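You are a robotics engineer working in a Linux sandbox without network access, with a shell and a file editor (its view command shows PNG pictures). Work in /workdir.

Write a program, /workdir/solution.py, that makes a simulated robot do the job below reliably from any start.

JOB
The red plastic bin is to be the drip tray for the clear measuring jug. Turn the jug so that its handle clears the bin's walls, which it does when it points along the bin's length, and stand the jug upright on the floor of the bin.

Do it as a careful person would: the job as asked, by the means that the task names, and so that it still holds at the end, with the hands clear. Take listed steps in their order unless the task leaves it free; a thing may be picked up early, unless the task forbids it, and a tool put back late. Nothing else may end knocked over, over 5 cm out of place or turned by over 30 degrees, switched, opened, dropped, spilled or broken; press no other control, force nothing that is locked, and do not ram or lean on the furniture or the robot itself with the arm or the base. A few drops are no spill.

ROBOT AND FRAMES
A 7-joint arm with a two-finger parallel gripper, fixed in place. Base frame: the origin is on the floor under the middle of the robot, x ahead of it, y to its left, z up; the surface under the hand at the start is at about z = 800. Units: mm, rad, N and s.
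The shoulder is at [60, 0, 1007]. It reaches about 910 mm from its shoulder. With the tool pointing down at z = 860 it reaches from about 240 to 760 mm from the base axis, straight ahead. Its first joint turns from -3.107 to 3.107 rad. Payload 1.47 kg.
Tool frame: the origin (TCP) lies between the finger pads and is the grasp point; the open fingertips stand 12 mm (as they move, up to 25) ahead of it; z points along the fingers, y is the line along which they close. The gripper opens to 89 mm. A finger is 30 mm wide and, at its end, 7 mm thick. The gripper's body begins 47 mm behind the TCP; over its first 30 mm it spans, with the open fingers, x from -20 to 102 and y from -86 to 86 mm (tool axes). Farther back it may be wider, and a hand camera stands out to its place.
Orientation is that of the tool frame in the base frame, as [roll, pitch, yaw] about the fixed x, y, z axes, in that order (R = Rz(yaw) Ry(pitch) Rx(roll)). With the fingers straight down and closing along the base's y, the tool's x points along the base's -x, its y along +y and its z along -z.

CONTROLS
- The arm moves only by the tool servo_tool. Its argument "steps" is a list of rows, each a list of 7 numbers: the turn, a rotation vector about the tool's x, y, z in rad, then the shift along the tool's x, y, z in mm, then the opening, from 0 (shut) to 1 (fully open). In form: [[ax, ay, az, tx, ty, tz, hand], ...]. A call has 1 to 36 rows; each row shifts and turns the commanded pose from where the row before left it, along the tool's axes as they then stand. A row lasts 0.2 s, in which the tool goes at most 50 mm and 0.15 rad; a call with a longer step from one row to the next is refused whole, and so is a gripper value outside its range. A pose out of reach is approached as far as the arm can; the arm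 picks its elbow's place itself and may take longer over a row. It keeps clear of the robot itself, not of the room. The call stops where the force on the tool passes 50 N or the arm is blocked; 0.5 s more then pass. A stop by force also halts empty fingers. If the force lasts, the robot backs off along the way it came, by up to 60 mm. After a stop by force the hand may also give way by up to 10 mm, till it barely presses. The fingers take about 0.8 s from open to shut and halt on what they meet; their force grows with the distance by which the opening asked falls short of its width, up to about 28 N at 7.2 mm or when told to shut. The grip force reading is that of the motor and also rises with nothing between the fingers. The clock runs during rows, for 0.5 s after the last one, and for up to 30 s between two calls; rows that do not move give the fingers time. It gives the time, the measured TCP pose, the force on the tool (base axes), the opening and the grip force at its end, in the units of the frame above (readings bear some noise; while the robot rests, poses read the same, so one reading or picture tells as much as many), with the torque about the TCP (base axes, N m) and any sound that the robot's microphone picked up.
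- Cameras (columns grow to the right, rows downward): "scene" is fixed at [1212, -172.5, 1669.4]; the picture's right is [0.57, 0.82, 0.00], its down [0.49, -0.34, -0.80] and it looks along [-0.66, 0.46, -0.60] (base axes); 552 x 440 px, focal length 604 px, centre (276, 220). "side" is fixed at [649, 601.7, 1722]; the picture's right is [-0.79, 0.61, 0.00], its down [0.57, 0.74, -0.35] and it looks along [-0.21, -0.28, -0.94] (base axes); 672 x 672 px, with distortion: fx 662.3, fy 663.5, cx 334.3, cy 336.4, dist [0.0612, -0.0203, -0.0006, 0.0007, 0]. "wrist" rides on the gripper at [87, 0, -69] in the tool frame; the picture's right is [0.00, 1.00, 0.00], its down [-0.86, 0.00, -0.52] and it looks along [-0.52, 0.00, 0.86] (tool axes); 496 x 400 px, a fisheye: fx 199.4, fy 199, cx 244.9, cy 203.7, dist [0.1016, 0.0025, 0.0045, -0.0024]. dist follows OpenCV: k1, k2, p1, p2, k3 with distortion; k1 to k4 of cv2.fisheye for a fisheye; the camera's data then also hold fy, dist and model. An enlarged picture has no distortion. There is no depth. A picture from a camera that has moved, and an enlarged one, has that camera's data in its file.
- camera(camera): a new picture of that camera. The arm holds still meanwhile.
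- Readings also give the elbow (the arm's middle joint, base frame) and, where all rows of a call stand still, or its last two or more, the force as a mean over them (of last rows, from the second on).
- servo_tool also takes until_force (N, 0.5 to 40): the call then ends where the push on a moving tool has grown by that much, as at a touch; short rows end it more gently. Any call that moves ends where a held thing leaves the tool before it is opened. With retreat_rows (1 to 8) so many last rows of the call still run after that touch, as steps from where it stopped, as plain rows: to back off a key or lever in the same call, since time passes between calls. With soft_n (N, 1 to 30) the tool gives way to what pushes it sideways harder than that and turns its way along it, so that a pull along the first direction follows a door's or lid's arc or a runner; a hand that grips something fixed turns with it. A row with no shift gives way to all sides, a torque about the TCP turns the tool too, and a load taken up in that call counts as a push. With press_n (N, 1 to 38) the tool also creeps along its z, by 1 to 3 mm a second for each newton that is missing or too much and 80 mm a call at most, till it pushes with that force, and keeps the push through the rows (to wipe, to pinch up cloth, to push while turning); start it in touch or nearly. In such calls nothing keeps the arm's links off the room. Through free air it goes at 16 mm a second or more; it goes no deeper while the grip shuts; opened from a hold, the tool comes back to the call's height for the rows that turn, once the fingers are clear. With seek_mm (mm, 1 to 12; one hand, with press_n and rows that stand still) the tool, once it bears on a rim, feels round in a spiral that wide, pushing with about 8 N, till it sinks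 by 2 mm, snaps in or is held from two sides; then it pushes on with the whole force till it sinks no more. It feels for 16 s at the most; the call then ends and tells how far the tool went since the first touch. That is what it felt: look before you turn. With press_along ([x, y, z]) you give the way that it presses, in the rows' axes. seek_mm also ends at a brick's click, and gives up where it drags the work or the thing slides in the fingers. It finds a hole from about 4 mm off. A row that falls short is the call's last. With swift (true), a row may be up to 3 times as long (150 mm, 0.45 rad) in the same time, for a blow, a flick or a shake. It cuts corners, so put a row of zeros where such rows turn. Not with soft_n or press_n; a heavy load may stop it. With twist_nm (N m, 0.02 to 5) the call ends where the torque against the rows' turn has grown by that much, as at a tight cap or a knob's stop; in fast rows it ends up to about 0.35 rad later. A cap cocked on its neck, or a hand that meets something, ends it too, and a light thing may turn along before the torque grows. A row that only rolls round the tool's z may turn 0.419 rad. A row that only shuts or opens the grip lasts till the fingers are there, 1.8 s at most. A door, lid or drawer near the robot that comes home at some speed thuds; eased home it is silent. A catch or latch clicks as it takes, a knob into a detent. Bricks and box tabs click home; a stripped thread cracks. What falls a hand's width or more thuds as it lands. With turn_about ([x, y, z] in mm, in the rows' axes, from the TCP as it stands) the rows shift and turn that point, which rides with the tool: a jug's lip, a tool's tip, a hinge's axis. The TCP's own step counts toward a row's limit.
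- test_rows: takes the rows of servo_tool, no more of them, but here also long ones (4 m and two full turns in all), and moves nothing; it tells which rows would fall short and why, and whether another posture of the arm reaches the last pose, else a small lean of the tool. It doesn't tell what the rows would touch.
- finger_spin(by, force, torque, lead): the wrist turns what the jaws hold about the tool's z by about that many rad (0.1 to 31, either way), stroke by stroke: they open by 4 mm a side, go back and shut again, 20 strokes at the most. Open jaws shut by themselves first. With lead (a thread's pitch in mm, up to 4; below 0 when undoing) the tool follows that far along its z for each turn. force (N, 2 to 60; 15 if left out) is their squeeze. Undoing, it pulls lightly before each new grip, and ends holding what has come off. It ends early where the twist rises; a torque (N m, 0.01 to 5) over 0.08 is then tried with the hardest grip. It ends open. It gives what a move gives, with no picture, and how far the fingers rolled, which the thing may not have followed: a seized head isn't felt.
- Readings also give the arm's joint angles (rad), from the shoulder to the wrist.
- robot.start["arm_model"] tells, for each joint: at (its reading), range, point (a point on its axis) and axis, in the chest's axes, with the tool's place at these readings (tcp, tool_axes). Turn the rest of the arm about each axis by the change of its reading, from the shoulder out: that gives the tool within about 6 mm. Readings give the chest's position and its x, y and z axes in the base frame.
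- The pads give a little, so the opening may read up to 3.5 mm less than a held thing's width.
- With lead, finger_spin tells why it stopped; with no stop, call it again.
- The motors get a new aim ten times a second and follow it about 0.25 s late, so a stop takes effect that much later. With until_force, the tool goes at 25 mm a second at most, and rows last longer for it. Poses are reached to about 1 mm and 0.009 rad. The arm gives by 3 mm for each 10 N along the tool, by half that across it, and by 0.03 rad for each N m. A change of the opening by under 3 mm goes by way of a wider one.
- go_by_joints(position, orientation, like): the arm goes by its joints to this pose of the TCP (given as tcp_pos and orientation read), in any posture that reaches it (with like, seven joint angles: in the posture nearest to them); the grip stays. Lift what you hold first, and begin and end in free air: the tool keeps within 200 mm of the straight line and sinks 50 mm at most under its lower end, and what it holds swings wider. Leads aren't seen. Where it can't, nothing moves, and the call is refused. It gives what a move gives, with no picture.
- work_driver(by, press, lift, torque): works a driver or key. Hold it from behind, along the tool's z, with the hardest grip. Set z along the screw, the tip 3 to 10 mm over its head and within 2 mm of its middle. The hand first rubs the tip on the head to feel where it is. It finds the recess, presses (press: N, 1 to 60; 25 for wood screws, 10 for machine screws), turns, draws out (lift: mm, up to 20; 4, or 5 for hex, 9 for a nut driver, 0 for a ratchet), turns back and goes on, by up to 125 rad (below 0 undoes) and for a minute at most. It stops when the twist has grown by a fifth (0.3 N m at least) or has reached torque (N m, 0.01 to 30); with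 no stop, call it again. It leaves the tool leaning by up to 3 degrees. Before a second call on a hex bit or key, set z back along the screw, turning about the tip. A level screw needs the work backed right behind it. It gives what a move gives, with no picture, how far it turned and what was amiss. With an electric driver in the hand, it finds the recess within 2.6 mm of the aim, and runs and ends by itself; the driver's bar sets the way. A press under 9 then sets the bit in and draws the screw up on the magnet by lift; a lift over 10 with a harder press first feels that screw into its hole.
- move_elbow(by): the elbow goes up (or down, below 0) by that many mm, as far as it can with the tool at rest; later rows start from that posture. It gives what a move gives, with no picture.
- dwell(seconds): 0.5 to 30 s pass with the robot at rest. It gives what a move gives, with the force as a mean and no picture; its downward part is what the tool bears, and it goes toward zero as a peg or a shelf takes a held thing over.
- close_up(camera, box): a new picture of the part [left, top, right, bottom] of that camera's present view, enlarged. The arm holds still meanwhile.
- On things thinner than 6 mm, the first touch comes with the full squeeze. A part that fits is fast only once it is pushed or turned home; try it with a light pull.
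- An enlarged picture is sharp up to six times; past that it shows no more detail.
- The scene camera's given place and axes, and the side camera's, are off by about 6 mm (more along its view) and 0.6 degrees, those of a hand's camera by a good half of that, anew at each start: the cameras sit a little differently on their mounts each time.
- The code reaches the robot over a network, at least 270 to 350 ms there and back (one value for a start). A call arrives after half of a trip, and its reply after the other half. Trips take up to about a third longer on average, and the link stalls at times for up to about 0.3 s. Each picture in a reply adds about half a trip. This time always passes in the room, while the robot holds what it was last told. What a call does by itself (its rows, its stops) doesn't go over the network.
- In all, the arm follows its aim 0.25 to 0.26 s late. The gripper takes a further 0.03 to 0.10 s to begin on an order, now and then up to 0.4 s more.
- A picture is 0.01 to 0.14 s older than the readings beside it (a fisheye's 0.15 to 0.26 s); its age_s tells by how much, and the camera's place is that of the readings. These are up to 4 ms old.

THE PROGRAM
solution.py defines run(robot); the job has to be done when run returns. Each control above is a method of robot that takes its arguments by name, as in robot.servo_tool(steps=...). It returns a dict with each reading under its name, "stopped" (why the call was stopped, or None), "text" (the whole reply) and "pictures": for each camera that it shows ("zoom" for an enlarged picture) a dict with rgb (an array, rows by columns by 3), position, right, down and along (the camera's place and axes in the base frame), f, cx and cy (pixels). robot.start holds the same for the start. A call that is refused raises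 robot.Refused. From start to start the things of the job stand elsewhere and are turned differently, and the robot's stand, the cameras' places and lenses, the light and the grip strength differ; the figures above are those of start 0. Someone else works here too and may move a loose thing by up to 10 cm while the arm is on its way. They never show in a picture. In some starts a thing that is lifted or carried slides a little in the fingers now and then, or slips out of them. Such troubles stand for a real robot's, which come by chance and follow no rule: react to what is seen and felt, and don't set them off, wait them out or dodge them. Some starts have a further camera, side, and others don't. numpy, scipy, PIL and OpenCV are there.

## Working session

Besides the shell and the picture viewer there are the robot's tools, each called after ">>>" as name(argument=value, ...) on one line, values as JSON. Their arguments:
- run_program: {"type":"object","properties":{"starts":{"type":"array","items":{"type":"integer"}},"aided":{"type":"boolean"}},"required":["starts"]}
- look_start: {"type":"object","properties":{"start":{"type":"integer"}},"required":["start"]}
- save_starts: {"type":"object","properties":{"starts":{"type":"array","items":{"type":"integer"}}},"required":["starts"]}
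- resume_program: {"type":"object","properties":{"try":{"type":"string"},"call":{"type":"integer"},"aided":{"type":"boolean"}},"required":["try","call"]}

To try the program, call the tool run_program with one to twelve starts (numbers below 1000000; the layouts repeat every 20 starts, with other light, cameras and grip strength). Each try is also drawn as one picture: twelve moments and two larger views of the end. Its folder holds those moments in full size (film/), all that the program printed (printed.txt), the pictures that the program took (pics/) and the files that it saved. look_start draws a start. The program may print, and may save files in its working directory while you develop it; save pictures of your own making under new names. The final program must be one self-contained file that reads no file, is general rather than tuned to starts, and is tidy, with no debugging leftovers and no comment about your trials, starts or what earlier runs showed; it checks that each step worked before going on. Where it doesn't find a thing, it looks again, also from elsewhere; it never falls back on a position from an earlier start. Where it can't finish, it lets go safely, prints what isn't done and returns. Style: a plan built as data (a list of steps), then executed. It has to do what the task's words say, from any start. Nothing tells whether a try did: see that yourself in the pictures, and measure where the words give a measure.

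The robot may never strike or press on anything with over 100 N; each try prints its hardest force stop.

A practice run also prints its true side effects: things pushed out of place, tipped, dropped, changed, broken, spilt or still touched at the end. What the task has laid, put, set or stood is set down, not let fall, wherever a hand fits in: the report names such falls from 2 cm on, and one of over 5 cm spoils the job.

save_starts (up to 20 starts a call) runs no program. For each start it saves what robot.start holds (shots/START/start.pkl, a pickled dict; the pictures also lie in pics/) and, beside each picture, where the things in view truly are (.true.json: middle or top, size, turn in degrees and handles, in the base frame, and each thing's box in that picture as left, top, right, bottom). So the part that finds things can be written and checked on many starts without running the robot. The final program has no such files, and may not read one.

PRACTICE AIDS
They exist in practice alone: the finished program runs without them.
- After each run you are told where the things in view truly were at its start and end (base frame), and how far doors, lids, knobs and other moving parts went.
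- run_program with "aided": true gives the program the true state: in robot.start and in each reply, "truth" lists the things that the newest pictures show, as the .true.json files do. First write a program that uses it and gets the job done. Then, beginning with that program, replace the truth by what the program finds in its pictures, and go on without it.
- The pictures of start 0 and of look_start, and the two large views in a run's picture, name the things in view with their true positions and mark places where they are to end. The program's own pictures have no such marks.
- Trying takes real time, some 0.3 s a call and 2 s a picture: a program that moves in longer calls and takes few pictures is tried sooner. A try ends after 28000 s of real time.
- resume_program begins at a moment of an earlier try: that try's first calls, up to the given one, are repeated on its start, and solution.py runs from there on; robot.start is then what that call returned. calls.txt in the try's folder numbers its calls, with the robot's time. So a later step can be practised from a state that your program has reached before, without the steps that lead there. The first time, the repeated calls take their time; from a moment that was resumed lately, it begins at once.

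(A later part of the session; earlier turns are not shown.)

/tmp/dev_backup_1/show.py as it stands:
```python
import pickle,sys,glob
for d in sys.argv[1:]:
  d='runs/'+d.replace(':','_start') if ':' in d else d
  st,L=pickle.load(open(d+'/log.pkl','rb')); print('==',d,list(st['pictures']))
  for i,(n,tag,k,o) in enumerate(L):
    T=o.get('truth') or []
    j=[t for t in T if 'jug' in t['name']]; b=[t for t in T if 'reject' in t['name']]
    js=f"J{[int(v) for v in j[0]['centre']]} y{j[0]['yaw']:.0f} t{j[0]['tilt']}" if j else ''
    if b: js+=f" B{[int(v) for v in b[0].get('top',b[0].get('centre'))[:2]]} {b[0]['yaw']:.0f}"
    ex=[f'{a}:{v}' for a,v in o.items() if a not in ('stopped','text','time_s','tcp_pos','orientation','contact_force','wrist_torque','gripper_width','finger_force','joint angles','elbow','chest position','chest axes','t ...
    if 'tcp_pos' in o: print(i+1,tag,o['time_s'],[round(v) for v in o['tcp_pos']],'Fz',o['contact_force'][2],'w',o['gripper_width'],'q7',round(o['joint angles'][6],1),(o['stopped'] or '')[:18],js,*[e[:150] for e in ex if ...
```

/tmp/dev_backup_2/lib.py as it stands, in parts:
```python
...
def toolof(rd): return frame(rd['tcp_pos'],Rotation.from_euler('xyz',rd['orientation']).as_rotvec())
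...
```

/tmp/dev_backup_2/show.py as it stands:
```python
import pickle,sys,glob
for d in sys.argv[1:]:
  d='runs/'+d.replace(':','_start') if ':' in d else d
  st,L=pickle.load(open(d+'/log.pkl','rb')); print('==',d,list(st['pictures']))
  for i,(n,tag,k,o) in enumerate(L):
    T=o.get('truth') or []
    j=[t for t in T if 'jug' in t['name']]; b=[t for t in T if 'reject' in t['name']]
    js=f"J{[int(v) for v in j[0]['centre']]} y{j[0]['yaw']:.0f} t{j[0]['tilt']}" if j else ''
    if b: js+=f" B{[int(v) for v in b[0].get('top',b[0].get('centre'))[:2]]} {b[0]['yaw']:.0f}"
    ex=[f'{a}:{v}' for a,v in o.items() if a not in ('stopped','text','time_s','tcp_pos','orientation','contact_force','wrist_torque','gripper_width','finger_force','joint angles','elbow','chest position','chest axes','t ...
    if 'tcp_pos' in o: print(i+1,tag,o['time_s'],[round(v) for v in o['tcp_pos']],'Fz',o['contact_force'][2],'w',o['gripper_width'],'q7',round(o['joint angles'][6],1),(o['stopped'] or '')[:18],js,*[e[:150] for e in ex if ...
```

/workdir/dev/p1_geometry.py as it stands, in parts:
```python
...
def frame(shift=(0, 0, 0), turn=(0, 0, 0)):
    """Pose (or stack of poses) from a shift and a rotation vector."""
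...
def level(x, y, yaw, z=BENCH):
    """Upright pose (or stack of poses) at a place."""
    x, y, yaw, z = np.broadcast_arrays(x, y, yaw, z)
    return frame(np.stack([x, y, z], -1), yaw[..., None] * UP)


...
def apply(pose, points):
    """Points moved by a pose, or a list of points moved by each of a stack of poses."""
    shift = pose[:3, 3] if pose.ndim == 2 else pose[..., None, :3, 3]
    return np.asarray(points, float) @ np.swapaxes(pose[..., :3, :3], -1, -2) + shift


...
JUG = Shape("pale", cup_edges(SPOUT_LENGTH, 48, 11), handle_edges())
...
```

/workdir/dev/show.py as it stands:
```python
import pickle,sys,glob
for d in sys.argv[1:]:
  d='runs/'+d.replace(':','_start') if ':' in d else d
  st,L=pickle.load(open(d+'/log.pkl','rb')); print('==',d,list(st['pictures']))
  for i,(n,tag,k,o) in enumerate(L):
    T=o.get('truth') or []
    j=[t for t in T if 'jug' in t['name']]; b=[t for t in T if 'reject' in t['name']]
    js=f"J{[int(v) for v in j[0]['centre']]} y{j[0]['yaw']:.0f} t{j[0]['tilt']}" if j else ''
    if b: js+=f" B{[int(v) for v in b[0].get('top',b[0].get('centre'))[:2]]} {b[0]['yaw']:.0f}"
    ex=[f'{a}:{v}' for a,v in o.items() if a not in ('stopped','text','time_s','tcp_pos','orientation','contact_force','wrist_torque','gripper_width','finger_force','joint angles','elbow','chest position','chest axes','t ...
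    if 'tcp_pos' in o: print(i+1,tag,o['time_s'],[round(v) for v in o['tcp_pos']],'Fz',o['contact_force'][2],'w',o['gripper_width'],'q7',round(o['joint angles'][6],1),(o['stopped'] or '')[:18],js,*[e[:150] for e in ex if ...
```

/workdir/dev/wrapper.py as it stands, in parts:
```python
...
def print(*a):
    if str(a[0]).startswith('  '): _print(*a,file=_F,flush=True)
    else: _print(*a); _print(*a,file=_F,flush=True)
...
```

>>> run_program(starts=[101,102,109,112,113,114], aided=true)

```text
start 101: the program ran to its end; ended at 72 s after 27 calls; force stops 0; side effects: none; picture: runs/019_start101/film.png
truly, at the start (base frame, mm): measuring jug middle [451.0, -137.0, 872.0], turned -91.0 degrees; reject bin top [427.0, 554.0, 803.0], turned -155.0 degrees; reject bin middle [427.0, 554.0, 845.0], turned -155.0 degrees; green test button middle [768.0, 277.0, 855.0], slid to -0.0 (shut 0.0, open 4.0); tester guard lid middle [802.0, 405.0, 898.0], turned to -0.0 degrees (shut 0.0, open 92.0); red clear button middle [768.0, 197.0, 855.0], slid to -0.0 (shut 0.0, open 4.0)
truly, at the end (base frame, mm): measuring jug middle [428.0, 555.0, 876.0], turned -67.0 degrees; reject bin top [427.0, 554.0, 803.0], turned -155.0 degrees; reject bin middle [427.0, 554.0, 845.0], turned -155.0 degrees
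truly, parts that move: green test button slides from 0 (shut) to 4 (open) mm: -0 at the start, -0 to -0 on the way, -0 at the end; tester guard lid turns from 0 (shut) to 92 (open) degrees: -0 at the start, -0 to -0 on the way, -0 at the end; red clear button slides from 0 (shut) to 4 (open) mm: -0 at the start, -0 to -0 on the way, -0 at the end; bench scale tare button slides from 0 (shut) to 2 (open) mm: -0 at the start, -0 to -0 on the way, -0 at the end; coil former turns from 0 (shut) to 360 (open) degrees: 0 at the start, 0 to 0 on the way, 0 at the end; counter reset button slides from 0 (shut) to 4 (open) mm: -0 at the start, -0 to -0 on the way, -0 at the end; winder crank turns from 0 (shut) to 360 (open) degrees: 0 at the start, 0 to 0 on the way, 0 at the end
Moving the jug into the bin.
Done: the jug stands in the bin, its handle along the bin's length.

start 102: the program ran to its end; ended at 263 s after 96 calls; force stops 0; side effects: reject bin was pushed out of place; picture: runs/019_start102/film.png
truly, at the start (base frame, mm): measuring jug middle [486.0, 11.0, 872.0], turned -157.0 degrees; reject bin top [508.0, 347.0, 803.0], turned -7.0 degrees; reject bin middle [508.0, 347.0, 845.0], turned -7.0 degrees
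truly, at the end (base frame, mm): measuring jug middle [488.0, 514.0, 876.0], turned -87.0 degrees; reject bin top [490.0, 511.0, 803.0], turned 3.0 degrees; reject bin middle [490.0, 511.0, 845.0], turned 3.0 degrees; green test button middle [768.0, 327.0, 855.0], slid to -0.0 (shut 0.0, open 4.0); tester guard lid middle [802.0, 455.0, 898.0], turned to -0.0 degrees (shut 0.0, open 92.0)
truly, parts that move: bench scale tare button slides from 0 (shut) to 2 (open) mm: -0 at the start, -0 to -0 on the way, -0 at the end; coil former turns from 0 (shut) to 360 (open) degrees: 0 at the start, 0 to 0 on the way, 0 at the end; counter reset button slides from 0 (shut) to 4 (open) mm: -0 at the start, -0 to -0 on the way, -0 at the end; red clear button slides from 0 (shut) to 4 (open) mm: -0 at the start, -0 to -0 on the way, -0 at the end; tester mode dial turns from -35 (shut) to 35 (open) degrees: -35 at the start, -35 to -35 on the way, -35 at the end; green test button slides from 0 (shut) to 4 (open) mm: -0 at the start, -0 to -0 on the way, -0 at the end; tester guard lid turns from 0 (shut) to 92 (open) degrees: -0 at the start, -0 to -0 on the way, -0 at the end; tester power dial turns from -35 (shut) to 35 (open) degrees: -35 at the start, -35 to -35 on the way, -35 at the end
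Moving the jug into the bin.
Could not line the jug up with the bin: the jug has shifted far in the fingers.
Could not carry and turn the jug: the jug has slipped out.
Moving the jug up onto its foot.
Could not bring the hand to the jug: the jug is not seen where it was.
Moving the jug up onto its foot.
Moving the jug into the bin.
Could not bring the hand to the jug: the jug is not seen where it was.
Moving the jug into the bin.
Done: the jug stands in the bin, its handle along the bin's length.

start 109: the program ran to its end; ended at 76 s after 29 calls; force stops 0; side effects: none; picture: runs/019_start109/film.png
truly, at the start (base frame, mm): measuring jug middle [526.0, -146.0, 872.0], turned -71.0 degrees; reject bin top [616.0, 411.0, 803.0], turned 167.0 degrees; coil former middle [750.0, -285.0, 930.0], turned to 0.0 degrees (shut 0.0, open 360.0); counter reset button middle [750.0, -370.0, 980.0], slid to -0.0 (shut 0.0, open 4.0); bench scale tare button middle [664.0, -70.0, 819.0], slid to -0.0 (shut 0.0, open 2.0)
truly, at the end (base frame, mm): measuring jug middle [616.0, 412.0, 876.0], turned 80.0 degrees; reject bin top [616.0, 411.0, 803.0], turned 167.0 degrees; reject bin middle [616.0, 411.0, 845.0], turned 167.0 degrees; green test button middle [768.0, 277.0, 855.0], slid to -0.0 (shut 0.0, open 4.0); tester guard lid middle [802.0, 405.0, 898.0], turned to -0.0 degrees (shut 0.0, open 92.0); red clear button middle [768.0, 197.0, 855.0], slid to -0.0 (shut 0.0, open 4.0); tester power dial middle [838.0, 277.0, 859.0], turned to -35.0 degrees (shut -35.0, open 35.0); tester mode dial middle [838.0, 197.0, 859.0], turned to -35.0 degrees (shut -35.0, open 35.0)
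truly, parts that move: coil former turns from 0 (shut) to 360 (open) degrees: 0 at the start, 0 to 0 on the way, 0 at the end; counter reset button slides from 0 (shut) to 4 (open) mm: -0 at the start, -0 to -0 on the way, -0 at the end; bench scale tare button slides from 0 (shut) to 2 (open) mm: -0 at the start, -0 to -0 on the way, -0 at the end; winder crank turns from 0 (shut) to 360 (open) degrees: 0 at the start, 0 to 0 on the way, 0 at the end; red clear button slides from 0 (shut) to 4 (open) mm: -0 at the start, -0 to -0 on the way, -0 at the end; feed spool turns from 0 (shut) to 360 (open) degrees: 0 at the start, 0 to 0 on the way, 0 at the end; tester mode dial turns from -35 (shut) to 35 (open) degrees: -35 at the start, -35 to -35 on the way, -35 at the end; tester guard lid turns from 0 (shut) to 92 (open) degrees: -0 at the start, -0 to -0 on the way, -0 at the end
Moving the jug into the bin.
Done: the jug stands in the bin, its handle along the bin's length.

start 112: the program ran to its end; ended at 69 s after 27 calls; force stops 0; side effects: none; picture: runs/019_start112/film.png
truly, at the start (base frame, mm): measuring jug middle [532.0, -66.0, 872.0], turned 120.0 degrees; reject bin top [491.0, 262.0, 803.0], turned 136.0 degrees; reject bin middle [491.0, 262.0, 845.0], turned 136.0 degrees; bench scale tare button middle [664.0, -70.0, 819.0], slid to -0.0 (shut 0.0, open 2.0); bench scale middle [750.0, -15.0, 809.0], turned -90.0 degrees; red clear button middle [768.0, 197.0, 855.0], slid to -0.0 (shut 0.0, open 4.0); green test button middle [768.0, 277.0, 855.0], slid to -0.0 (shut 0.0, open 4.0); tester mode dial middle [838.0, 197.0, 859.0], turned to -35.0 degrees (shut -35.0, open 35.0); coil former middle [750.0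, -285.0, 930.0], turned to 0.0 degrees (shut 0.0, open 360.0)
truly, at the end (base frame, mm): measuring jug middle [495.0, 261.0, 876.0], turned -135.0 degrees; reject bin top [491.0, 262.0, 803.0], turned 136.0 degrees; reject bin middle [491.0, 262.0, 845.0], turned 136.0 degrees; red clear button middle [768.0, 197.0, 855.0], slid to -0.0 (shut 0.0, open 4.0); green test button middle [768.0, 277.0, 855.0], slid to -0.0 (shut 0.0, open 4.0); tester guard lid middle [802.0, 405.0, 898.0], turned to -0.0 degrees (shut 0.0, open 92.0); tester mode dial middle [838.0, 197.0, 859.0], turned to -35.0 degrees (shut -35.0, open 35.0); tester power dial middle [838.0, 277.0, 859.0], turned to -35.0 degrees (shut -35.0, open 35.0); bench scale tare button middle [664.0, -70.0, 819.0], slid to -0.0 (shut 0.0, open 2.0)
truly, parts that move: bench scale tare button slides from 0 (shut) to 2 (open) mm: -0 at the start, -0 to -0 on the way, -0 at the end; red clear button slides from 0 (shut) to 4 (open) mm: -0 at the start, -0 to -0 on the way, -0 at the end; green test button slides from 0 (shut) to 4 (open) mm: -0 at the start, -0 to -0 on the way, -0 at the end; tester mode dial turns from -35 (shut) to 35 (open) degrees: -35 at the start, -35 to -35 on the way, -35 at the end; coil former turns from 0 (shut) to 360 (open) degrees: 0 at the start, 0 to 0 on the way, 0 at the end; counter reset button slides from 0 (shut) to 4 (open) mm: -0 at the start, -0 to -0 on the way, -0 at the end; winder crank turns from 0 (shut) to 360 (open) degrees: 0 at the start, 0 to 0 on the way, 0 at the end; tester guard lid turns from 0 (shut) to 92 (open) degrees: -0 at the start, -0 to -0 on the way, -0 at the end
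Moving the jug into the bin.
Done: the jug stands in the bin, its handle along the bin's length.

start 113: the program ran to its end; ended at 90 s after 35 calls; force stops 0; side effects: none; picture: runs/019_start113/film.png
truly, at the start (base frame, mm): measuring jug middle [502.0, -55.0, 872.0], turned 97.0 degrees; reject bin top [467.0, 542.0, 803.0], turned -47.0 degrees; reject bin middle [467.0, 542.0, 845.0], turned -47.0 degrees
truly, at the end (base frame, mm): measuring jug middle [463.0, 537.0, 876.0], turned 42.0 degrees; reject bin top [467.0, 542.0, 803.0], turned -47.0 degrees; reject bin middle [467.0, 542.0, 845.0], turned -47.0 degrees; tester guard lid middle [802.0, 405.0, 898.0], turned to -0.0 degrees (shut 0.0, open 92.0)
truly, parts that move: bench scale tare button slides from 0 (shut) to 2 (open) mm: -0 at the start, -0 to -0 on the way, -0 at the end; coil former turns from 0 (shut) to 360 (open) degrees: 0 at the start, 0 to 0 on the way, 0 at the end; counter reset button slides from 0 (shut) to 4 (open) mm: -0 at the start, -0 to -0 on the way, -0 at the end; red clear button slides from 0 (shut) to 4 (open) mm: -0 at the start, -0 to -0 on the way, -0 at the end; tester mode dial turns from -35 (shut) to 35 (open) degrees: -35 at the start, -35 to -35 on the way, -35 at the end; green test button slides from 0 (shut) to 4 (open) mm: -0 at the start, -0 to -0 on the way, -0 at the end; tester guard lid turns from 0 (shut) to 92 (open) degrees: -0 at the start, -0 to -0 on the way, -0 at the end; tester power dial turns from -35 (shut) to 35 (open) degrees: -35 at the start, -35 to -35 on the way, -35 at the end
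Moving the jug into the bin.
Could not bring the hand to the jug: the jug is not seen where it was.
Moving the jug into the bin.
Done: the jug stands in the bin, its handle along the bin's length.

start 114: the program ran to its end; ended at 70 s after 27 calls; force stops 0; side effects: none; picture: runs/019_start114/film.png
truly, at the start (base frame, mm): measuring jug middle [404.0, -52.0, 872.0], turned 103.0 degrees; reject bin top [488.0, 215.0, 803.0], turned -3.0 degrees; bench scale tare button middle [664.0, -70.0, 819.0], slid to -0.0 (shut 0.0, open 2.0); coil former middle [750.0, -285.0, 930.0], turned to 0.0 degrees (shut 0.0, open 360.0); winder crank middle [750.0, -443.0, 877.0], turned to 0.0 degrees (shut 0.0, open 360.0); bench scale middle [750.0, -15.0, 809.0], turned -90.0 degrees
truly, at the end (base frame, mm): measuring jug middle [492.0, 214.0, 876.0], turned 87.0 degrees; reject bin top [488.0, 215.0, 803.0], turned -3.0 degrees; reject bin middle [488.0, 215.0, 845.0], turned -3.0 degrees; red clear button middle [768.0, 197.0, 855.0], slid to -0.0 (shut 0.0, open 4.0); bench scale tare button middle [664.0, -70.0, 819.0], slid to -0.0 (shut 0.0, open 2.0); green test button middle [768.0, 277.0, 855.0], slid to -0.0 (shut 0.0, open 4.0)
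truly, parts that move: bench scale tare button slides from 0 (shut) to 2 (open) mm: -0 at the start, -0 to -0 on the way, -0 at the end; coil former turns from 0 (shut) to 360 (open) degrees: 0 at the start, 0 to 0 on the way, 0 at the end; winder crank turns from 0 (shut) to 360 (open) degrees: 0 at the start, 0 to 0 on the way, 0 at the end; red clear button slides from 0 (shut) to 4 (open) mm: -0 at the start, -0 to -0 on the way, -0 at the end; green test button slides from 0 (shut) to 4 (open) mm: -0 at the start, -0 to -0 on the way, -0 at the end; tester mode dial turns from -35 (shut) to 35 (open) degrees: -35 at the start, -35 to -35 on the way, -35 at the end; tester guard lid turns from 0 (shut) to 92 (open) degrees: -0 at the start, -0 to -0 on the way, -0 at the end; tester power dial turns from -35 (shut) to 35 (open) degrees: -35 at the start, -35 to -35 on the way, -35 at the end
Moving the jug into the bin.
Done: the jug stands in the bin, its handle along the bin's length.
```

```bash
cd /workdir && python3 dev/show.py 019:102 | cut -c1-220; cat runs/019_start102/debug.txt; cat dev/pics.py
```

```text
== runs/019_start102 ['scene', 'wrist', 'side']
4 find_jug 13.5 [431, 15, 1066] Fz 0.6 w 88.8 q7 -0.0  J[486, 11, 872] y-157 t0 B[508, 347] -7
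8 approach 20.2 [502, -41, 1042] Fz 0.4 w 48.6 q7 -0.2  J[486, 11, 872] y-157 t0 B[508, 347] -7
9 approach 23.3 [500, -40, 992] Fz 0.7 w 48.6 q7 -0.2  J[486, 11, 872] y-157 t0 B[508, 347] -7
11 reach_in 26.1 [501, -41, 993] Fz 0.2 w 48.6 q7 -0.2  J[486, 11, 872] y-157 t0 B[508, 347] -7
12 reach_in 30.2 [502, -41, 918] Fz -0.1 w 48.6 q7 -0.2  J[486, 11, 872] y-157 t0 B[508, 347] -7
14 pinch 33.6 [503, -41, 918] Fz 0.8 w 5.9 q7 -0.2  J[487, 9, 873] y-159 t0 B[508, 347] -7
15 lift 35.1 [502, -40, 950] Fz -1.4 w 5.9 q7 -0.2  J[487, 10, 904] y-159 t0 B[508, 347] -7
17 carry 41.9 [560, 335, 1040] Fz -1.9 w 4.4 q7 -0.6  J[518, 338, 935] y-103 t13 B[490, 511] 3
19 lift 45.3 [560, 335, 1040] Fz -1.6 w 4.4 q7 -0.6  J[518, 338, 935] y-103 t12 B[490, 511] 3
20 carry 48.8 [533, 114, 1092] Fz -0.4 w 0.0 q7 -0.4 stopped in row 14: J[596, 116, 858] y-133 t76 B[490, 511] 3 heard:thud
24 find_jug 81.9 [540, 117, 1065] Fz -0.4 w 0.0 q7 -0.0  J[596, 116, 858] y-133 t76 B[490, 511] 3
26 find_jug 85.7 [554, 0, 1065] Fz 0.6 w 0.0 q7 0.0  J[596, 116, 858] y-133 t76 B[490, 511] 3
28 find_jug 88.7 [503, 221, 1065] Fz -0.2 w 0.0 q7 -0.0  J[596, 116, 858] y-133 t76 B[490, 511] 3
32 approach 109.3 [670, 45, 1065] Fz 0.0 w 48.7 q7 -0.5  J[596, 116, 858] y-133 t76 B[490, 511] 3
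33 approach 115.2 [670, 46, 948] Fz -0.6 w 48.7 q7 -0.7  J[596, 116, 858] y-133 t76 B[490, 511] 3
35 approach 118.5 [671, 46, 1064] Fz 0.7 w 48.7 q7 -0.5  J[596, 116, 858] y-133 t76 B[490, 511] 3
36 find_jug 122.0 [536, 108, 1065] Fz -0.9 w 48.7 q7 -0.0  J[596, 116, 858] y-133 t76 B[490, 511] 3
38 find_jug 125.2 [548, -5, 1065] Fz -0.1 w 48.7 q7 -0.0  J[596, 116, 858] y-133 t76 B[490, 511] 3
40 find_jug 128.3 [499, 216, 1064] Fz -0.6 w 48.7 q7 -0.0  J[596, 116, 858] y-133 t76 B[490, 511] 3
49 approach 150.5 [672, 45, 1064] Fz -0.1 w 48.7 q7 -0.6  J[596, 116, 858] y-133 t76 B[490, 511] 3
50 approach 156.4 [673, 46, 949] Fz 0.1 w 48.7 q7 -0.7  J[596, 116, 858] y-133 t76 B[490, 511] 3
52 reach_in 159.0 [671, 46, 949] Fz -1.1 w 48.7 q7 -0.8  J[596, 116, 858] y-133 t76 B[490, 511] 3
53 reach_in 162.5 [636, 91, 935] Fz -0.8 w 48.7 q7 -0.8  J[596, 116, 858] y-133 t76 B[490, 511] 3
55 pinch 165.8 [636, 90, 934] Fz 0.3 w 7.5 q7 -0.8  J[594, 115, 859] y-135 t76 B[490, 511] 3
56 tip_up 170.6 [581, 159, 970] Fz -1.4 w 7.1 q7 -1.0  J[568, 147, 883] y-121 t44 B[490, 511] 3
57 tip_up 175.5 [522, 232, 956] Fz -1.3 w 7.1 q7 -0.9  J[538, 183, 883] y-115 t11 B[490, 511] 3
58 lift 176.7 [523, 232, 959] Fz -1.6 w 7.1 q7 -0.9  J[539, 183, 886] y-115 t11 B[490, 511] 3
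60 carry 181.4 [504, 252, 944] Fz -1.6 w 7.1 q7 -1.0  J[532, 197, 880] y-109 t1 B[490, 511] 3
61 touch_down 183.3 [503, 252, 938] Fz -1.4 w 7.1 q7 -1.1 stopped in row 5:  J[532, 196, 874] y-109 t1 B[490, 511] 3
62 let_go 185.0 [503, 252, 938] Fz -0.8 w 35.7 q7 -1.1  J[531, 198, 872] y-109 t0 B[490, 511] 3
63 let_go 188.4 [505, 250, 995] Fz -0.6 w 36.3 q7 -0.7  J[531, 198, 872] y-109 t0 B[490, 511] 3
64 let_go 189.9 [504, 250, 1043] Fz 0.2 w 35.7 q7 -0.6  J[531, 198, 872] y-109 t0 B[490, 511] 3
65 find_jug 192.3 [473, 180, 1066] Fz 0.1 w 36.0 q7 -0.1  J[531, 198, 872] y-109 t0 B[490, 511] 3
69 approach 199.8 [484, 229, 1042] Fz -0.7 w 48.6 q7 -0.9  J[531, 198, 872] y-109 t0 B[490, 511] 3
70 approach 202.8 [482, 228, 992] Fz 0.7 w 48.6 q7 -0.9  J[552, 273, 872] y-107 t0 B[490, 511] 3
72 approach 205.6 [482, 228, 1042] Fz -1.6 w 48.6 q7 -0.9  J[552, 273, 872] y-107 t0 B[490, 511] 3
73 find_jug 208.2 [472, 182, 1066] Fz 0.0 w 48.6 q7 -0.1  J[552, 273, 872] y-107 t0 B[490, 511] 3
77 approach 216.8 [504, 264, 1042] Fz 0.5 w 48.6 q7 -1.6  J[552, 273, 872] y-107 t0 B[490, 511] 3
78 approach 219.9 [507, 263, 992] Fz -0.1 w 48.6 q7 -1.6  J[552, 273, 872] y-107 t0 B[490, 511] 3
80 reach_in 222.5 [506, 265, 992] Fz 0.6 w 48.6 q7 -1.5  J[552, 273, 872] y-107 t0 B[490, 511] 3
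81 reach_in 226.6 [505, 265, 920] Fz 0.1 w 48.6 q7 -1.6  J[552, 273, 872] y-107 t0 B[490, 511] 3
83 pinch 229.9 [505, 265, 920] Fz 0.3 w 5.8 q7 -1.6  J[552, 275, 873] y-105 t1 B[490, 511] 3
84 lift 231.4 [505, 265, 949] Fz -2.0 w 5.8 q7 -1.6  J[551, 274, 902] y-105 t1 B[490, 511] 3
86 carry 236.8 [452, 487, 1038] Fz -1.9 w 5.8 q7 -1.3  J[494, 511, 991] y-87 t1 B[490, 511] 3
88 line_up 241.5 [447, 488, 1039] Fz -2.2 w 5.8 q7 -1.3  J[487, 512, 992] y-87 t0 B[490, 511] 3
89 lower 246.2 [448, 490, 953] Fz -2.1 w 5.8 q7 -1.3  J[488, 514, 906] y-87 t1 B[490, 511] 3
90 touch_down 249.9 [447, 489, 924] Fz -0.5 w 5.8 q7 -1.3 stopped in row 14: J[487, 513, 877] y-86 t1 B[490, 511] 3
91 let_go 251.6 [447, 489, 924] Fz 0.3 w 36.1 q7 -1.3  J[488, 514, 876] y-87 t0 B[490, 511] 3
92 let_go 255.7 [446, 490, 997] Fz -0.1 w 36.1 q7 -1.3  J[488, 514, 876] y-87 t0 B[490, 511] 3
93 let_go 257.1 [446, 490, 1042] Fz 0.5 w 36.1 q7 -1.3  J[488, 514, 876] y-87 t0 B[490, 511] 3
94 find_jug 260.8 [406, 426, 1065] Fz 1.1 w 36.1 q7 0.0  J[488, 514, 876] y-87 t0 B[490, 511] 3
  [5] search_jug 1v 0.61 [499.0, 16.0, 800.0] yaw -157 tilt 0 (1s)
  [6] fit_bin 0.61 [508.0, 342.0, 800.0] yaw 83 tilt 0 (2s)
  [7] move h30 d0 grasp 120 cost 0.3 effort 0.0+0.0 lean 11>11 end [511.0, 360.0, 804.0] yaw -97 tilt 0 ok True 
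Moving the jug into the bin.
  [10] again 0.48 gap [0.7 0. ]
  [13] again 0.32 gap [0.21 0.02]
  [16] fit_held_jug 0.33 nominal 0.20 gap [3.25 0.03] (2s)
  [18] fit_held_jug 0.18 nominal 0.03 gap [55.71  0.17] (2s)
Could not line the jug up with the bin: the jug has shifted far in the fingers.
Could not carry and turn the jug: the jug has slipped out.
  [25] search_jug 1v 0.21 [689.0, 66.0, 800.0] yaw 28 tilt 0 (1s)
  [29] search_jug 3v 0.45 [561.0, 179.0, 847.0] yaw -133 tilt 76 (11s)
  [30] fit_bin 0.62 [493.0, 506.0, 800.0] yaw 92 tilt 0 (2s)
  [31] move h8 d0 grasp 18 cost 5.2 effort 19.3+0.7 lean 72>42 end [538.0, 208.0, 800.0] yaw -110 tilt 0 ok True 
Moving the jug up onto its foot.
  [34] again 0.20 gap [2.01 0.  ]
Could not bring the hand to the jug: the jug is not seen where it was.
  [37] search_jug 1v 0.18 [687.0, 76.0, 800.0] yaw 130 tilt 0 (1s)
  [41] search_jug 3v 0.47 [562.0, 178.0, 848.0] yaw -133 tilt 76 (10s)
  [42] fit_bin 0.58 [493.0, 506.0, 800.0] yaw 92 tilt 0 (2s)
  [43] move h8 d0 grasp 85 cost 6.7 effort 21.6+1.9 lean 27>52 end [539.0, 207.0, 800.0] yaw -110 tilt 0 ok False would fall short: row 8, 9, 10 (row 8: the arm is stretched;
  [44] move h8 d0 grasp 86 cost 7.6 effort 22.7+0.8 lean 27>52 end [539.0, 207.0, 800.0] yaw -110 tilt 0 ok False would fall short: row 9, 10 (row 9: the arm is stretched; sh
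  [45] move h8 d45 grasp 85 cost 6.7 effort 21.6+1.0 lean 27>52 end [567.0, 172.0, 800.0] yaw -110 tilt 0 ok False would fall short: row 8, 9, 10 (row 8: the arm is stretched;
  [46] move h8 d45 grasp 86 cost 7.6 effort 22.7+0.0 lean 27>52 end [567.0, 172.0, 800.0] yaw -110 tilt 0 ok False would fall short: row 9, 10 (row 9: the arm is stretched; sh
  [47] move h8 d90 grasp 85 cost 6.7 effort 21.6+0.8 lean 27>52 end [595.0, 137.0, 800.0] yaw -110 tilt 0 ok False would fall short: row 8, 9, 10 (row 8: the arm is stretched;
  [48] move h8 d0 grasp 18 cost 5.2 effort 19.2+0.7 lean 72>42 end [539.0, 207.0, 800.0] yaw -110 tilt 0 ok True 
Moving the jug up onto its foot.
  [51] again 0.18 gap [1.43 0.01]
  [54] again 0.14 gap [3.07 0.01]
  [59] fit_held_jug 0.27 nominal 0.09 gap [3.82 0.09] (2s)
  [66] search_jug 1v 0.61 [536.0, 211.0, 800.0] yaw -109 tilt 0 (1s)
  [67] fit_bin 0.55 [493.0, 506.0, 800.0] yaw 92 tilt 0 (2s)
  [68] move h30 d0 grasp 55 cost 0.3 effort 0.5+1.5 lean 11>11 end [492.0, 524.0, 804.0] yaw -88 tilt 0 ok True 
Moving the jug into the bin.
  [71] again 0.04 gap [7.13 0.05]
Could not bring the hand to the jug: the jug is not seen where it was.
  [74] search_jug 1v 0.54 [557.0, 286.0, 800.0] yaw -107 tilt 0 (1s)
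  [75] fit_bin 0.51 [493.0, 507.0, 800.0] yaw 92 tilt 0 (2s)
  [76] move h30 d0 grasp 91 cost 0.8 effort 0.1+0.8 lean 11>11 end [493.0, 525.0, 804.0] yaw -88 tilt 0 ok True 
Moving the jug into the bin.
  [79] again 0.43 gap [1.71 0.  ]
  [82] again 0.39 gap [0.56 0.  ]
  [85] fit_held_jug 0.31 nominal 0.27 gap [1.57 0.08] (1s)
  [87] fit_held_jug 0.31 nominal 0.26 gap [1.48 0.02] (2s)
  [87] fit_bin 0.58 [489.0, 510.0, 800.0] yaw 92 tilt 0 (1s)
  [95] search_jug 1v 0.51 [489.0, 527.0, 800.0] yaw -87 tilt 0 (1s)
  [96] fit_bin 0.53 [490.0, 510.0, 800.0] yaw 93 tilt 0 (2s)
Done: the jug stands in the bin, its handle along the bin's length.
exec(open('/workdir/dev/lib.py').read())
run=sys.argv[1].replace(':','_start'); idx=[int(a) for a in sys.argv[2:]]
st,L=pickle.load(open(f'/workdir/runs/{run}/log.pkl','rb')); ims=[]
for i in idx:
    p=list(L[i-1][3]['pictures'].values())[0]; im=cv2.convertScaleAbs(p['rgb'][...,::-1].copy(),alpha=1.3); cv2.putText(im,f'{i} {L[i-1][1]}',(5,20),0,0.6,(0,255,255),2); ims.append(im)
sheet(ims,3,size=(400,496))
```

View /workdir/runs/019_start102/film.png

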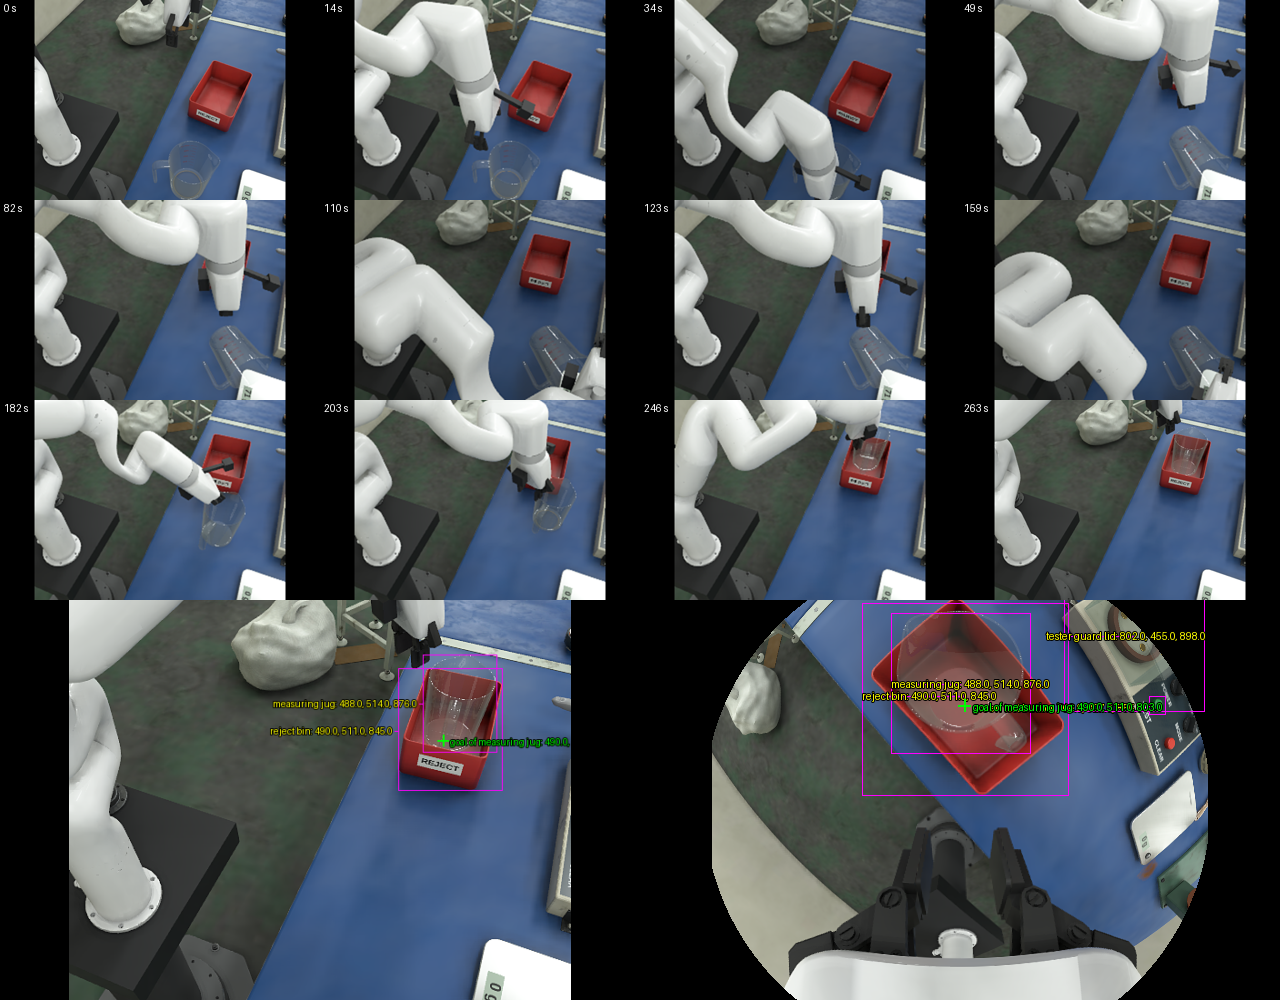

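```bash
cd /workdir && cat dev/show.py; cat dev/lib.py | head -60; ls runs | wc -l
```

```text
import pickle,sys,glob
for d in sys.argv[1:]:
  d='runs/'+d.replace(':','_start') if ':' in d else d
  st,L=pickle.load(open(d+'/log.pkl','rb')); print('==',d,list(st['pictures']))
  for i,(n,tag,k,o) in enumerate(L):
    T=o.get('truth') or []
    j=[t for t in T if 'jug' in t['name']]; b=[t for t in T if 'reject' in t['name']]
    js=f"J{[int(v) for v in j[0]['centre']]} y{j[0]['yaw']:.0f} t{j[0]['tilt']}" if j else ''
    if b: js+=f" B{[int(v) for v in b[0].get('top',b[0].get('centre'))[:2]]} {b[0]['yaw']:.0f}"
    ex=[f'{a}:{v}' for a,v in o.items() if a not in ('stopped','text','time_s','tcp_pos','orientation','contact_force','wrist_torque','gripper_width','finger_force','joint angles','elbow','chest position','chest axes','truth','pictures') and not a.startswith('joints allow')]
    if 'tcp_pos' in o: print(i+1,tag,o['time_s'],[round(v) for v in o['tcp_pos']],'Fz',o['contact_force'][2],'w',o['gripper_width'],'q7',round(o['joint angles'][6],1),(o['stopped'] or '')[:18],js,*[e[:150] for e in ex if not e.startswith(('stopped in','mean'))])
import sys; sys.path.insert(0,'/workdir/dev')
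import glob,time
for _f in sorted(glob.glob('/workdir/dev/p[0-9]_*.py')): exec(compile(open(_f).read(),_f,'exec'))
from data import samples,true_jug,true_bin
def toolof(rd): return frame(rd['tcp_pos'],Rotation.from_euler('xyz',rd['orientation']).as_rotvec())
def mkview(s):
    return View(s['pic'],toolof(s['reading']),s['reading']['gripper_width']) if s['cam']=='wrist' else View(s['pic'])
def draw(v,items,z=1,mask=True):
    im=cv2.resize(v.picture['rgb'][...,::-1],None,fx=z,fy=z,interpolation=cv2.INTER_CUBIC); im=cv2.convertScaleAbs(im,alpha=1.3)
    if mask:
        m=cv2.resize(v.clear,None,fx=z,fy=z,interpolation=cv2.INTER_NEAREST)==0; im[m]=(im[m]*0.7+[0,40,40]).astype(np.uint8)
    for sh,P,col in items:
        _,mid,st=sh.outline(apply(inv(P),v.eye)[None])
        for q in v.project(apply(P,mid))*z:
            if abs(q).max()<5000: cv2.circle(im,(int(q[0]),int(q[1])),1,col,-1)
    return im
def sheet(ims,n,path='/tmp/a.png',size=None):
    h,w=size or ims[0].shape[:2]; ims=[cv2.resize(i,(w,h),interpolation=cv2.INTER_AREA) for i in ims]
    ims+=[ims[0]*0]*(-len(ims)%n); cv2.imwrite(path,np.vstack([np.hstack(ims[i:i+n]) for i in range(0,len(ims),n)]))
def err(P,T):
    d=P[:3,3]-T[:3,3]; r=np.degrees(rotvec(P@inv(T))); return np.r_[d,r].round(1)
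np.set_printoptions(suppress=True,linewidth=170,precision=2)

_ME={}
def calview(s,S):
    if s['cam']!='wrist': return View(s['pic'])
    if s['run'] not in _ME:
        a=[x for x in S if x['run']==s['run'] and x['cam']=='wrist'][0]; _ME[s['run']]=mount_error(a['pic'],toolof(a['reading']))
    T=toolof(s['reading']); return View({**s['pic'],'position':s['pic']['position']+T[:3,:3]@_ME[s['run']]},T,s['reading']['gripper_width'])

import pickle
def state(run,upto=None,jug=None):
    """Arm, Room, truth from a log's find_jug views (no search)"""
    st,L=pickle.load(open(f'/workdir/runs/{run}/log.pkl','rb'))
    class R: Refused=RuntimeError
    r=R()
    if 'scene' in st['pictures'] and L[0][1]!='': r.start=st
    else:
        k=max(i for i,l in enumerate(L) if l[1]=='' and l[0]=='servo_tool')
        r.start=dict(L[k][3],arm_model=pickle.load(open('/workdir/shots/0/start.pkl','rb'))['arm_model'],pictures={})
        for l in L[k+1:]:
            if l[1]=='' : r.start['pictures'].update(l[3]['pictures'])
    arm=Arm(r); T={}; views=[]
    for n,tag,k,o in L[:upto]:
        for t in o.get('truth') or []: T[t['name']]=t
        if 'tcp_pos' in o: arm.reading=o
        if n=='camera' and k['camera']=='wrist' and tag:
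            r.camera=lambda camera,o=o:o; views.append((tag,arm.view()))
    return arm,views,T,L
def roomim(R,z=6):
    im=cv2.applyColorMap((R.heights*255/200).astype(np.uint8),cv2.COLORMAP_JET); im[R.space>0]=np.minimum(R.space[R.space>0]*1.5,255)[:,None]
    return cv2.resize(im,None,fx=z,fy=z,interpolation=0)
def plot(im,P,col,z=6):
    for c in ((P[:,:2]-CELLS[0,0,:2])/CELL+.5)*z: cv2.circle(im,(int(c[1]),int(c[0])),1,col,-1)
def breakdown(pl,J,grasps,n=8):
    e=pl.effort(J,grasps)+[g.cost for g in grasps]
    for i in np.argsort(e)[:n]:
        g=grasps[i]; T=J@g.pose; Rr=J@g.ready
        print(i,round(e[i],1),'tcp',T[:3,3].round(0),'lean',round(180-np.degrees(tilt(T))),'posture',np.round(pl.arm.posture(T),1),np.round(pl.arm.posture(Rr),1),'clear',pl.room.clearance(T[None],HAND).round(0),pl.room.clearance(Rr[None],HAND).round(0),'low',apply(T,HAND)[:,2].min().round(0))
64
```

```bash
cd /workdir && cat > /tmp/t7.py <<'E'
exec(open('/workdir/dev/lib.py').read())
tot=0;dist=0;n=0
for d in sorted(glob.glob('/workdir/runs/*/log.pkl')):
    try: st,L=pickle.load(open(d,'rb'))
    except Exception as e: continue
    prev=None; t0=None; way=0
    for i,(nm,tag,k,o) in enumerate(L):
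        if 'tcp_pos' not in o or nm!='servo_tool': continue
        shut=k['steps'][-1][-1]==0
        j=[t for t in (o.get('truth') or []) if 'jug' in t['name']]
        if not j: prev=None; continue
        T=toolof(o); c=apply(inv(T),j[0]['centre'])
        cur=(c,o['gripper_width'],o['time_s'],T,j[0])
        if shut and prev is not None and prev[1]>1.5:
            way+=norm(T[:3,3]-prev[3][:3,3]); dist+=norm(T[:3,3]-prev[3][:3,3]); tot+=o['time_s']-prev[2]
            if norm(c-prev[0])>5 and prev[1]<12: print(d[14:-8],i+1,tag,'since pinch %.0fs %.0fmm'%(o['time_s']-t0,way),'d',(c-prev[0]).round(0),'w',prev[1],cur[1],'tilt',j[0]['tilt'],'z',round(T[2,3]), (o['stopped'] or '')[:20], len(k['steps']))
        if shut and prev is None: t0=o['time_s']; way=0; n+=1
        prev=cur if shut else None
print(n,tot,dist)
E
python3 /tmp/t7.py
```

```text
003_start0 17 lift since pinch 2s 110mm d [-69. -12.  87.] w 6.6 0.0 tilt 27 z 1028  8
004_start13 13 carry since pinch 6s 236mm d [170.  31. 205.] w 7.4 0.3 tilt 86 z 1028 stopped in row 8: th 32
004_start7 10 lift since pinch 3s 109mm d [-20.   1. 108.] w 6.0 0.0 tilt 0 z 1028  8
009_start13 23 lift since pinch 2s 122mm d [  1. -14.  49.] w 9.7 15.1 tilt 87 z 1005  6
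009_start13 46 lift since pinch 2s 123mm d [38. -1. 30.] w 7.4 5.3 tilt 57 z 1020  6
009_start13 70 lift since pinch 2s 124mm d [27. -1. 11.] w 8.1 6.2 tilt 66 z 1025  6
009_start13 73 carry since pinch 9s 202mm d [-102.  226.  142.] w 6.2 0.0 tilt 86 z 1084 stopped in row 15: t 15
010_start2 83 lift since pinch 3s 163mm d [-21.  72. 143.] w 10.0 0.1 tilt 86 z 995 stopped in row 8: th 8
010_start2 104 lift since pinch 3s 171mm d [-0. -0. 10.] w 10.0 10.0 tilt 85 z 1023  8
010_start2 109 touch_down since pinch 21s 462mm d [ 0. -1. -9.] w 10.0 10.0 tilt 86 z 857 stopped in row 14: t 20
010_start6 17 carry since pinch 8s 295mm d [-10. 221. 176.] w 6.5 0.1 tilt 86 z 1035 stopped in row 11: t 11
011_start2 15 lift since pinch 2s 121mm d [-71. 119. 127.] w 5.8 0.0 tilt 86 z 1038  6
012_start2 48 carry since pinch 17s 429mm d [ 18. -25. 105.] w 5.7 5.7 tilt 19 z 1044  8
012_start2 49 lower since pinch 18s 430mm d [-75. -87.  26.] w 5.7 0.0 tilt 86 z 1043 stopped in row 2: th 19
012_start2 149 lift since pinch 13s 310mm d [ 67.  89. 143.] w 6.1 0.0 tilt 82 z 1054  6
012_start2 199 carry since pinch 6s 255mm d [-89. 202. 117.] w 6.0 0.0 tilt 86 z 1040 stopped in row 8: th 28
015_start7 24 tip_up since pinch 10s 166mm d [0. 2. 8.] w 7.5 6.3 tilt 18 z 975 stopped in row 18: t 22
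015_start7 45 lift since pinch 2s 121mm d [ 57. 112. 133.] w 6.0 0.1 tilt 76 z 1040  6
015_start7 64 lift since pinch 2s 175mm d [-2. 80. 90.] w 9.4 22.2 tilt 89 z 1022  8
017_start1 15 lift since pinch 2s 120mm d [-3. -0.  5.] w 6.2 6.4 tilt 2 z 1039  6
017_start1 17 carry since pinch 12s 704mm d [ 4. -1.  3.] w 6.4 5.5 tilt 28 z 1048  35
017_start1 22 line_up since pinch 7s 69mm d [ -8. -18.  18.] w 9.7 6.3 tilt 14 z 1042  10
017_start1 48 lower since pinch 16s 256mm d [-0.  0.  5.] w 5.7 5.7 tilt 0 z 950  19
017_start9 30 line_up since pinch 7s 117mm d [ 9. -8. -1.] w 3.1 3.1 tilt 37 z 1040  9
017_start9 34 lift since pinch 18s 259mm d [0. 7. 6.] w 2.8 3.0 tilt 33 z 1038  4
017_start9 36 carry since pinch 26s 762mm d [  2. -11.  -7.] w 3.0 3.0 tilt 34 z 1038  22
017_start9 58 tip_up since pinch 6s 54mm d [5. 1. 3.] w 7.6 7.3 tilt 7 z 966  24
018_start101 15 lift since pinch 2s 118mm d [-20.  -8. 116.] w 6.3 0.0 tilt 0 z 1037 stopped in row 6: th 6
018_start101 32 carry since pinch 8s 453mm d [ -82. -276.  790.] w 6.1 0.0 tilt 156 z 1036 stopped in row 16: t 28
018_start102 17 carry since pinch 8s 311mm d [ 35. 132. 127.] w 6.0 0.4 tilt 86 z 1039 stopped in row 11: t 18
018_start102 57 lift since pinch 2s 172mm d [-1.  0.  6.] w 9.4 9.4 tilt 84 z 1126  8
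018_start102 83 tip_up since pinch 11s 151mm d [-6.  0.  3.] w 8.4 8.1 tilt 11 z 967  22
018_start104 15 lift since pinch 2s 121mm d [-0. -0.  6.] w 6.0 6.0 tilt 1 z 1041  6
018_start106 15 lift since pinch 2s 120mm d [-3. -0.  5.] w 6.0 6.2 tilt 2 z 1038  6
018_start109 15 lift since pinch 2s 120mm d [-19.  -5. 119.] w 6.1 0.2 tilt 0 z 1038 stopped in row 6: th 6
018_start109 32 carry since pinch 10s 708mm d [0. 1. 5.] w 5.5 5.5 tilt 0 z 1044  25
019_start102 17 carry since pinch 8s 422mm d [-12.  17.  57.] w 5.9 4.4 tilt 13 z 1040  19
019_start102 20 carry since pinch 15s 651mm d [ 50.  77. 134.] w 4.4 0.0 tilt 76 z 1092 stopped in row 14: t 21
019_start109 17 carry since pinch 11s 592mm d [4. 1. 6.] w 6.1 5.3 tilt 5 z 1038  32
122 1886.0000000000002 48513.804690082114
```

```bash
cd /workdir && cat > /tmp/t8.py <<'E'
exec(open('/workdir/dev/lib.py').read())
for run in ['019_start102','019_start112','019_start114','019_start109']:
    st,L=pickle.load(open(f'/workdir/runs/{run}/log.pkl','rb'))
    i=[k for k,l in enumerate(L) if l[1]=='carry' and l[0]=='servo_tool'][0]
    p=[l[3] for l in L[:i] if 'tcp_pos' in l[3] and l[3].get('truth')][-1]
    T=toolof(p); j=[t for t in p['truth'] if 'jug' in t['name']][0]; b=[t for l in [st]+[l[3] for l in L[:i]] for t in l.get('truth') or [] if 'reject' in t['name']][-1]
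    J=level(j['centre'][0],j['centre'][1],np.radians(j['yaw']),j['centre'][2]-72)@frame((-16,0,0)); H=inv(T)@J
    B=level(*b['top'][:2],np.radians(b['yaw']+90))
    print(run)
    out=[]
    for r in L[i][2]['steps']:
        T=T@frame(r[3:6],r[:3]); P=apply(inv(B)@T@H,JUG.points); o=(abs(P[:,:2])-[110,75]).max(1)
        low=P[:,2]<P[:,2].min()+30
        out.append((int(o[low].min()),int(P[:,2].min())))
    print(out)
E
python3 /tmp/t8.py; python3 dev/pics.py 019:102 13 16 18
```

```text
Traceback (most recent call last):
  File "/tmp/t8.py", line 8, in <module>
    B=level(*b['top'][:2],np.radians(b['yaw']+90))
             ~^^^^^^^
KeyError: 'top'
```

View /tmp/a.png

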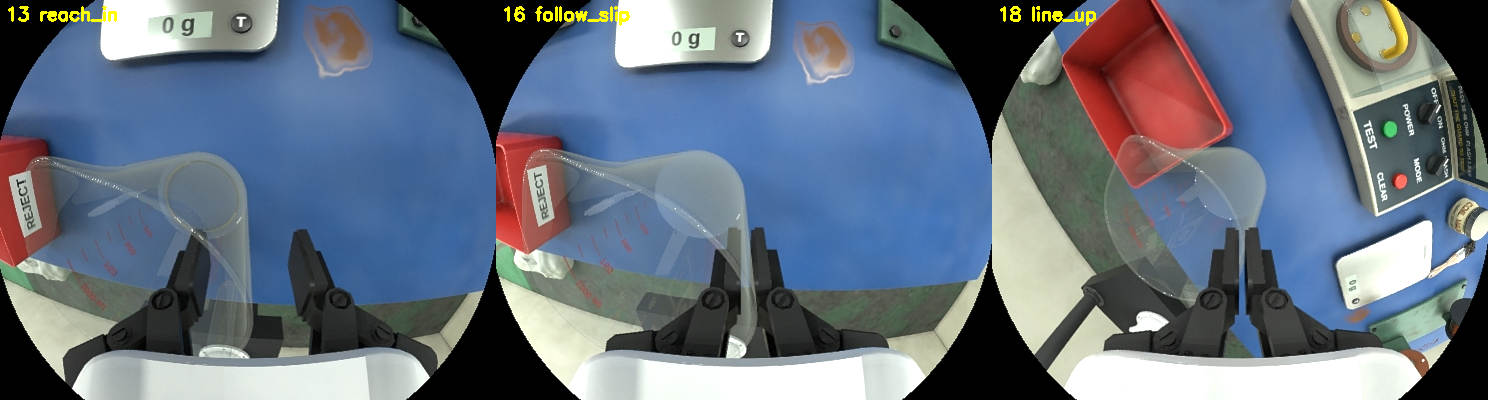

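```bash
cd /workdir && sed -i "s/b\['top'\]/b.get('top',b.get('centre'))/" /tmp/t8.py && python3 /tmp/t8.py
```

```text
019_start102
[(158, 33), (134, 33), (111, 33), (88, 33), (69, 40), (60, 62), (50, 84), (41, 106), (28, 122), (6, 122), (-15, 122), (-37, 122), (-59, 122), (-73, 122), (-74, 122), (-74, 122), (-73, 122), (-66, 122), (-73, 122)]
019_start112
[(144, 33), (129, 32), (113, 32), (98, 32), (83, 32), (70, 38), (62, 61), (55, 85), (48, 108), (35, 122), (20, 121), (5, 121), (-9, 121), (-24, 121), (-39, 121), (-54, 121), (-69, 121), (-74, 121), (-72, 120), (-72, 120), (-73, 120)]
019_start114
[(115, 35), (102, 54), (92, 76), (77, 92), (52, 92), (40, 113), (20, 123), (-3, 123), (-28, 123), (-52, 123), (-72, 122), (-72, 122), (-72, 122), (-74, 122)]
019_start109
[(380, 32), (361, 32), (342, 32), (322, 32), (302, 32), (284, 35), (277, 57), (266, 78), (250, 90), (230, 90), (209, 90), (189, 90), (170, 82), (158, 61), (146, 41), (129, 31), (109, 31), (89, 31), (69, 36), (59, 56), (50, 79), (42, 102), (32, 121), (12, 121), (-8, 121), (-28, 121), (-48, 121), (-69, 121), (-72, 121), (-73, 121), (-73, 121), (-72, 121)]
```

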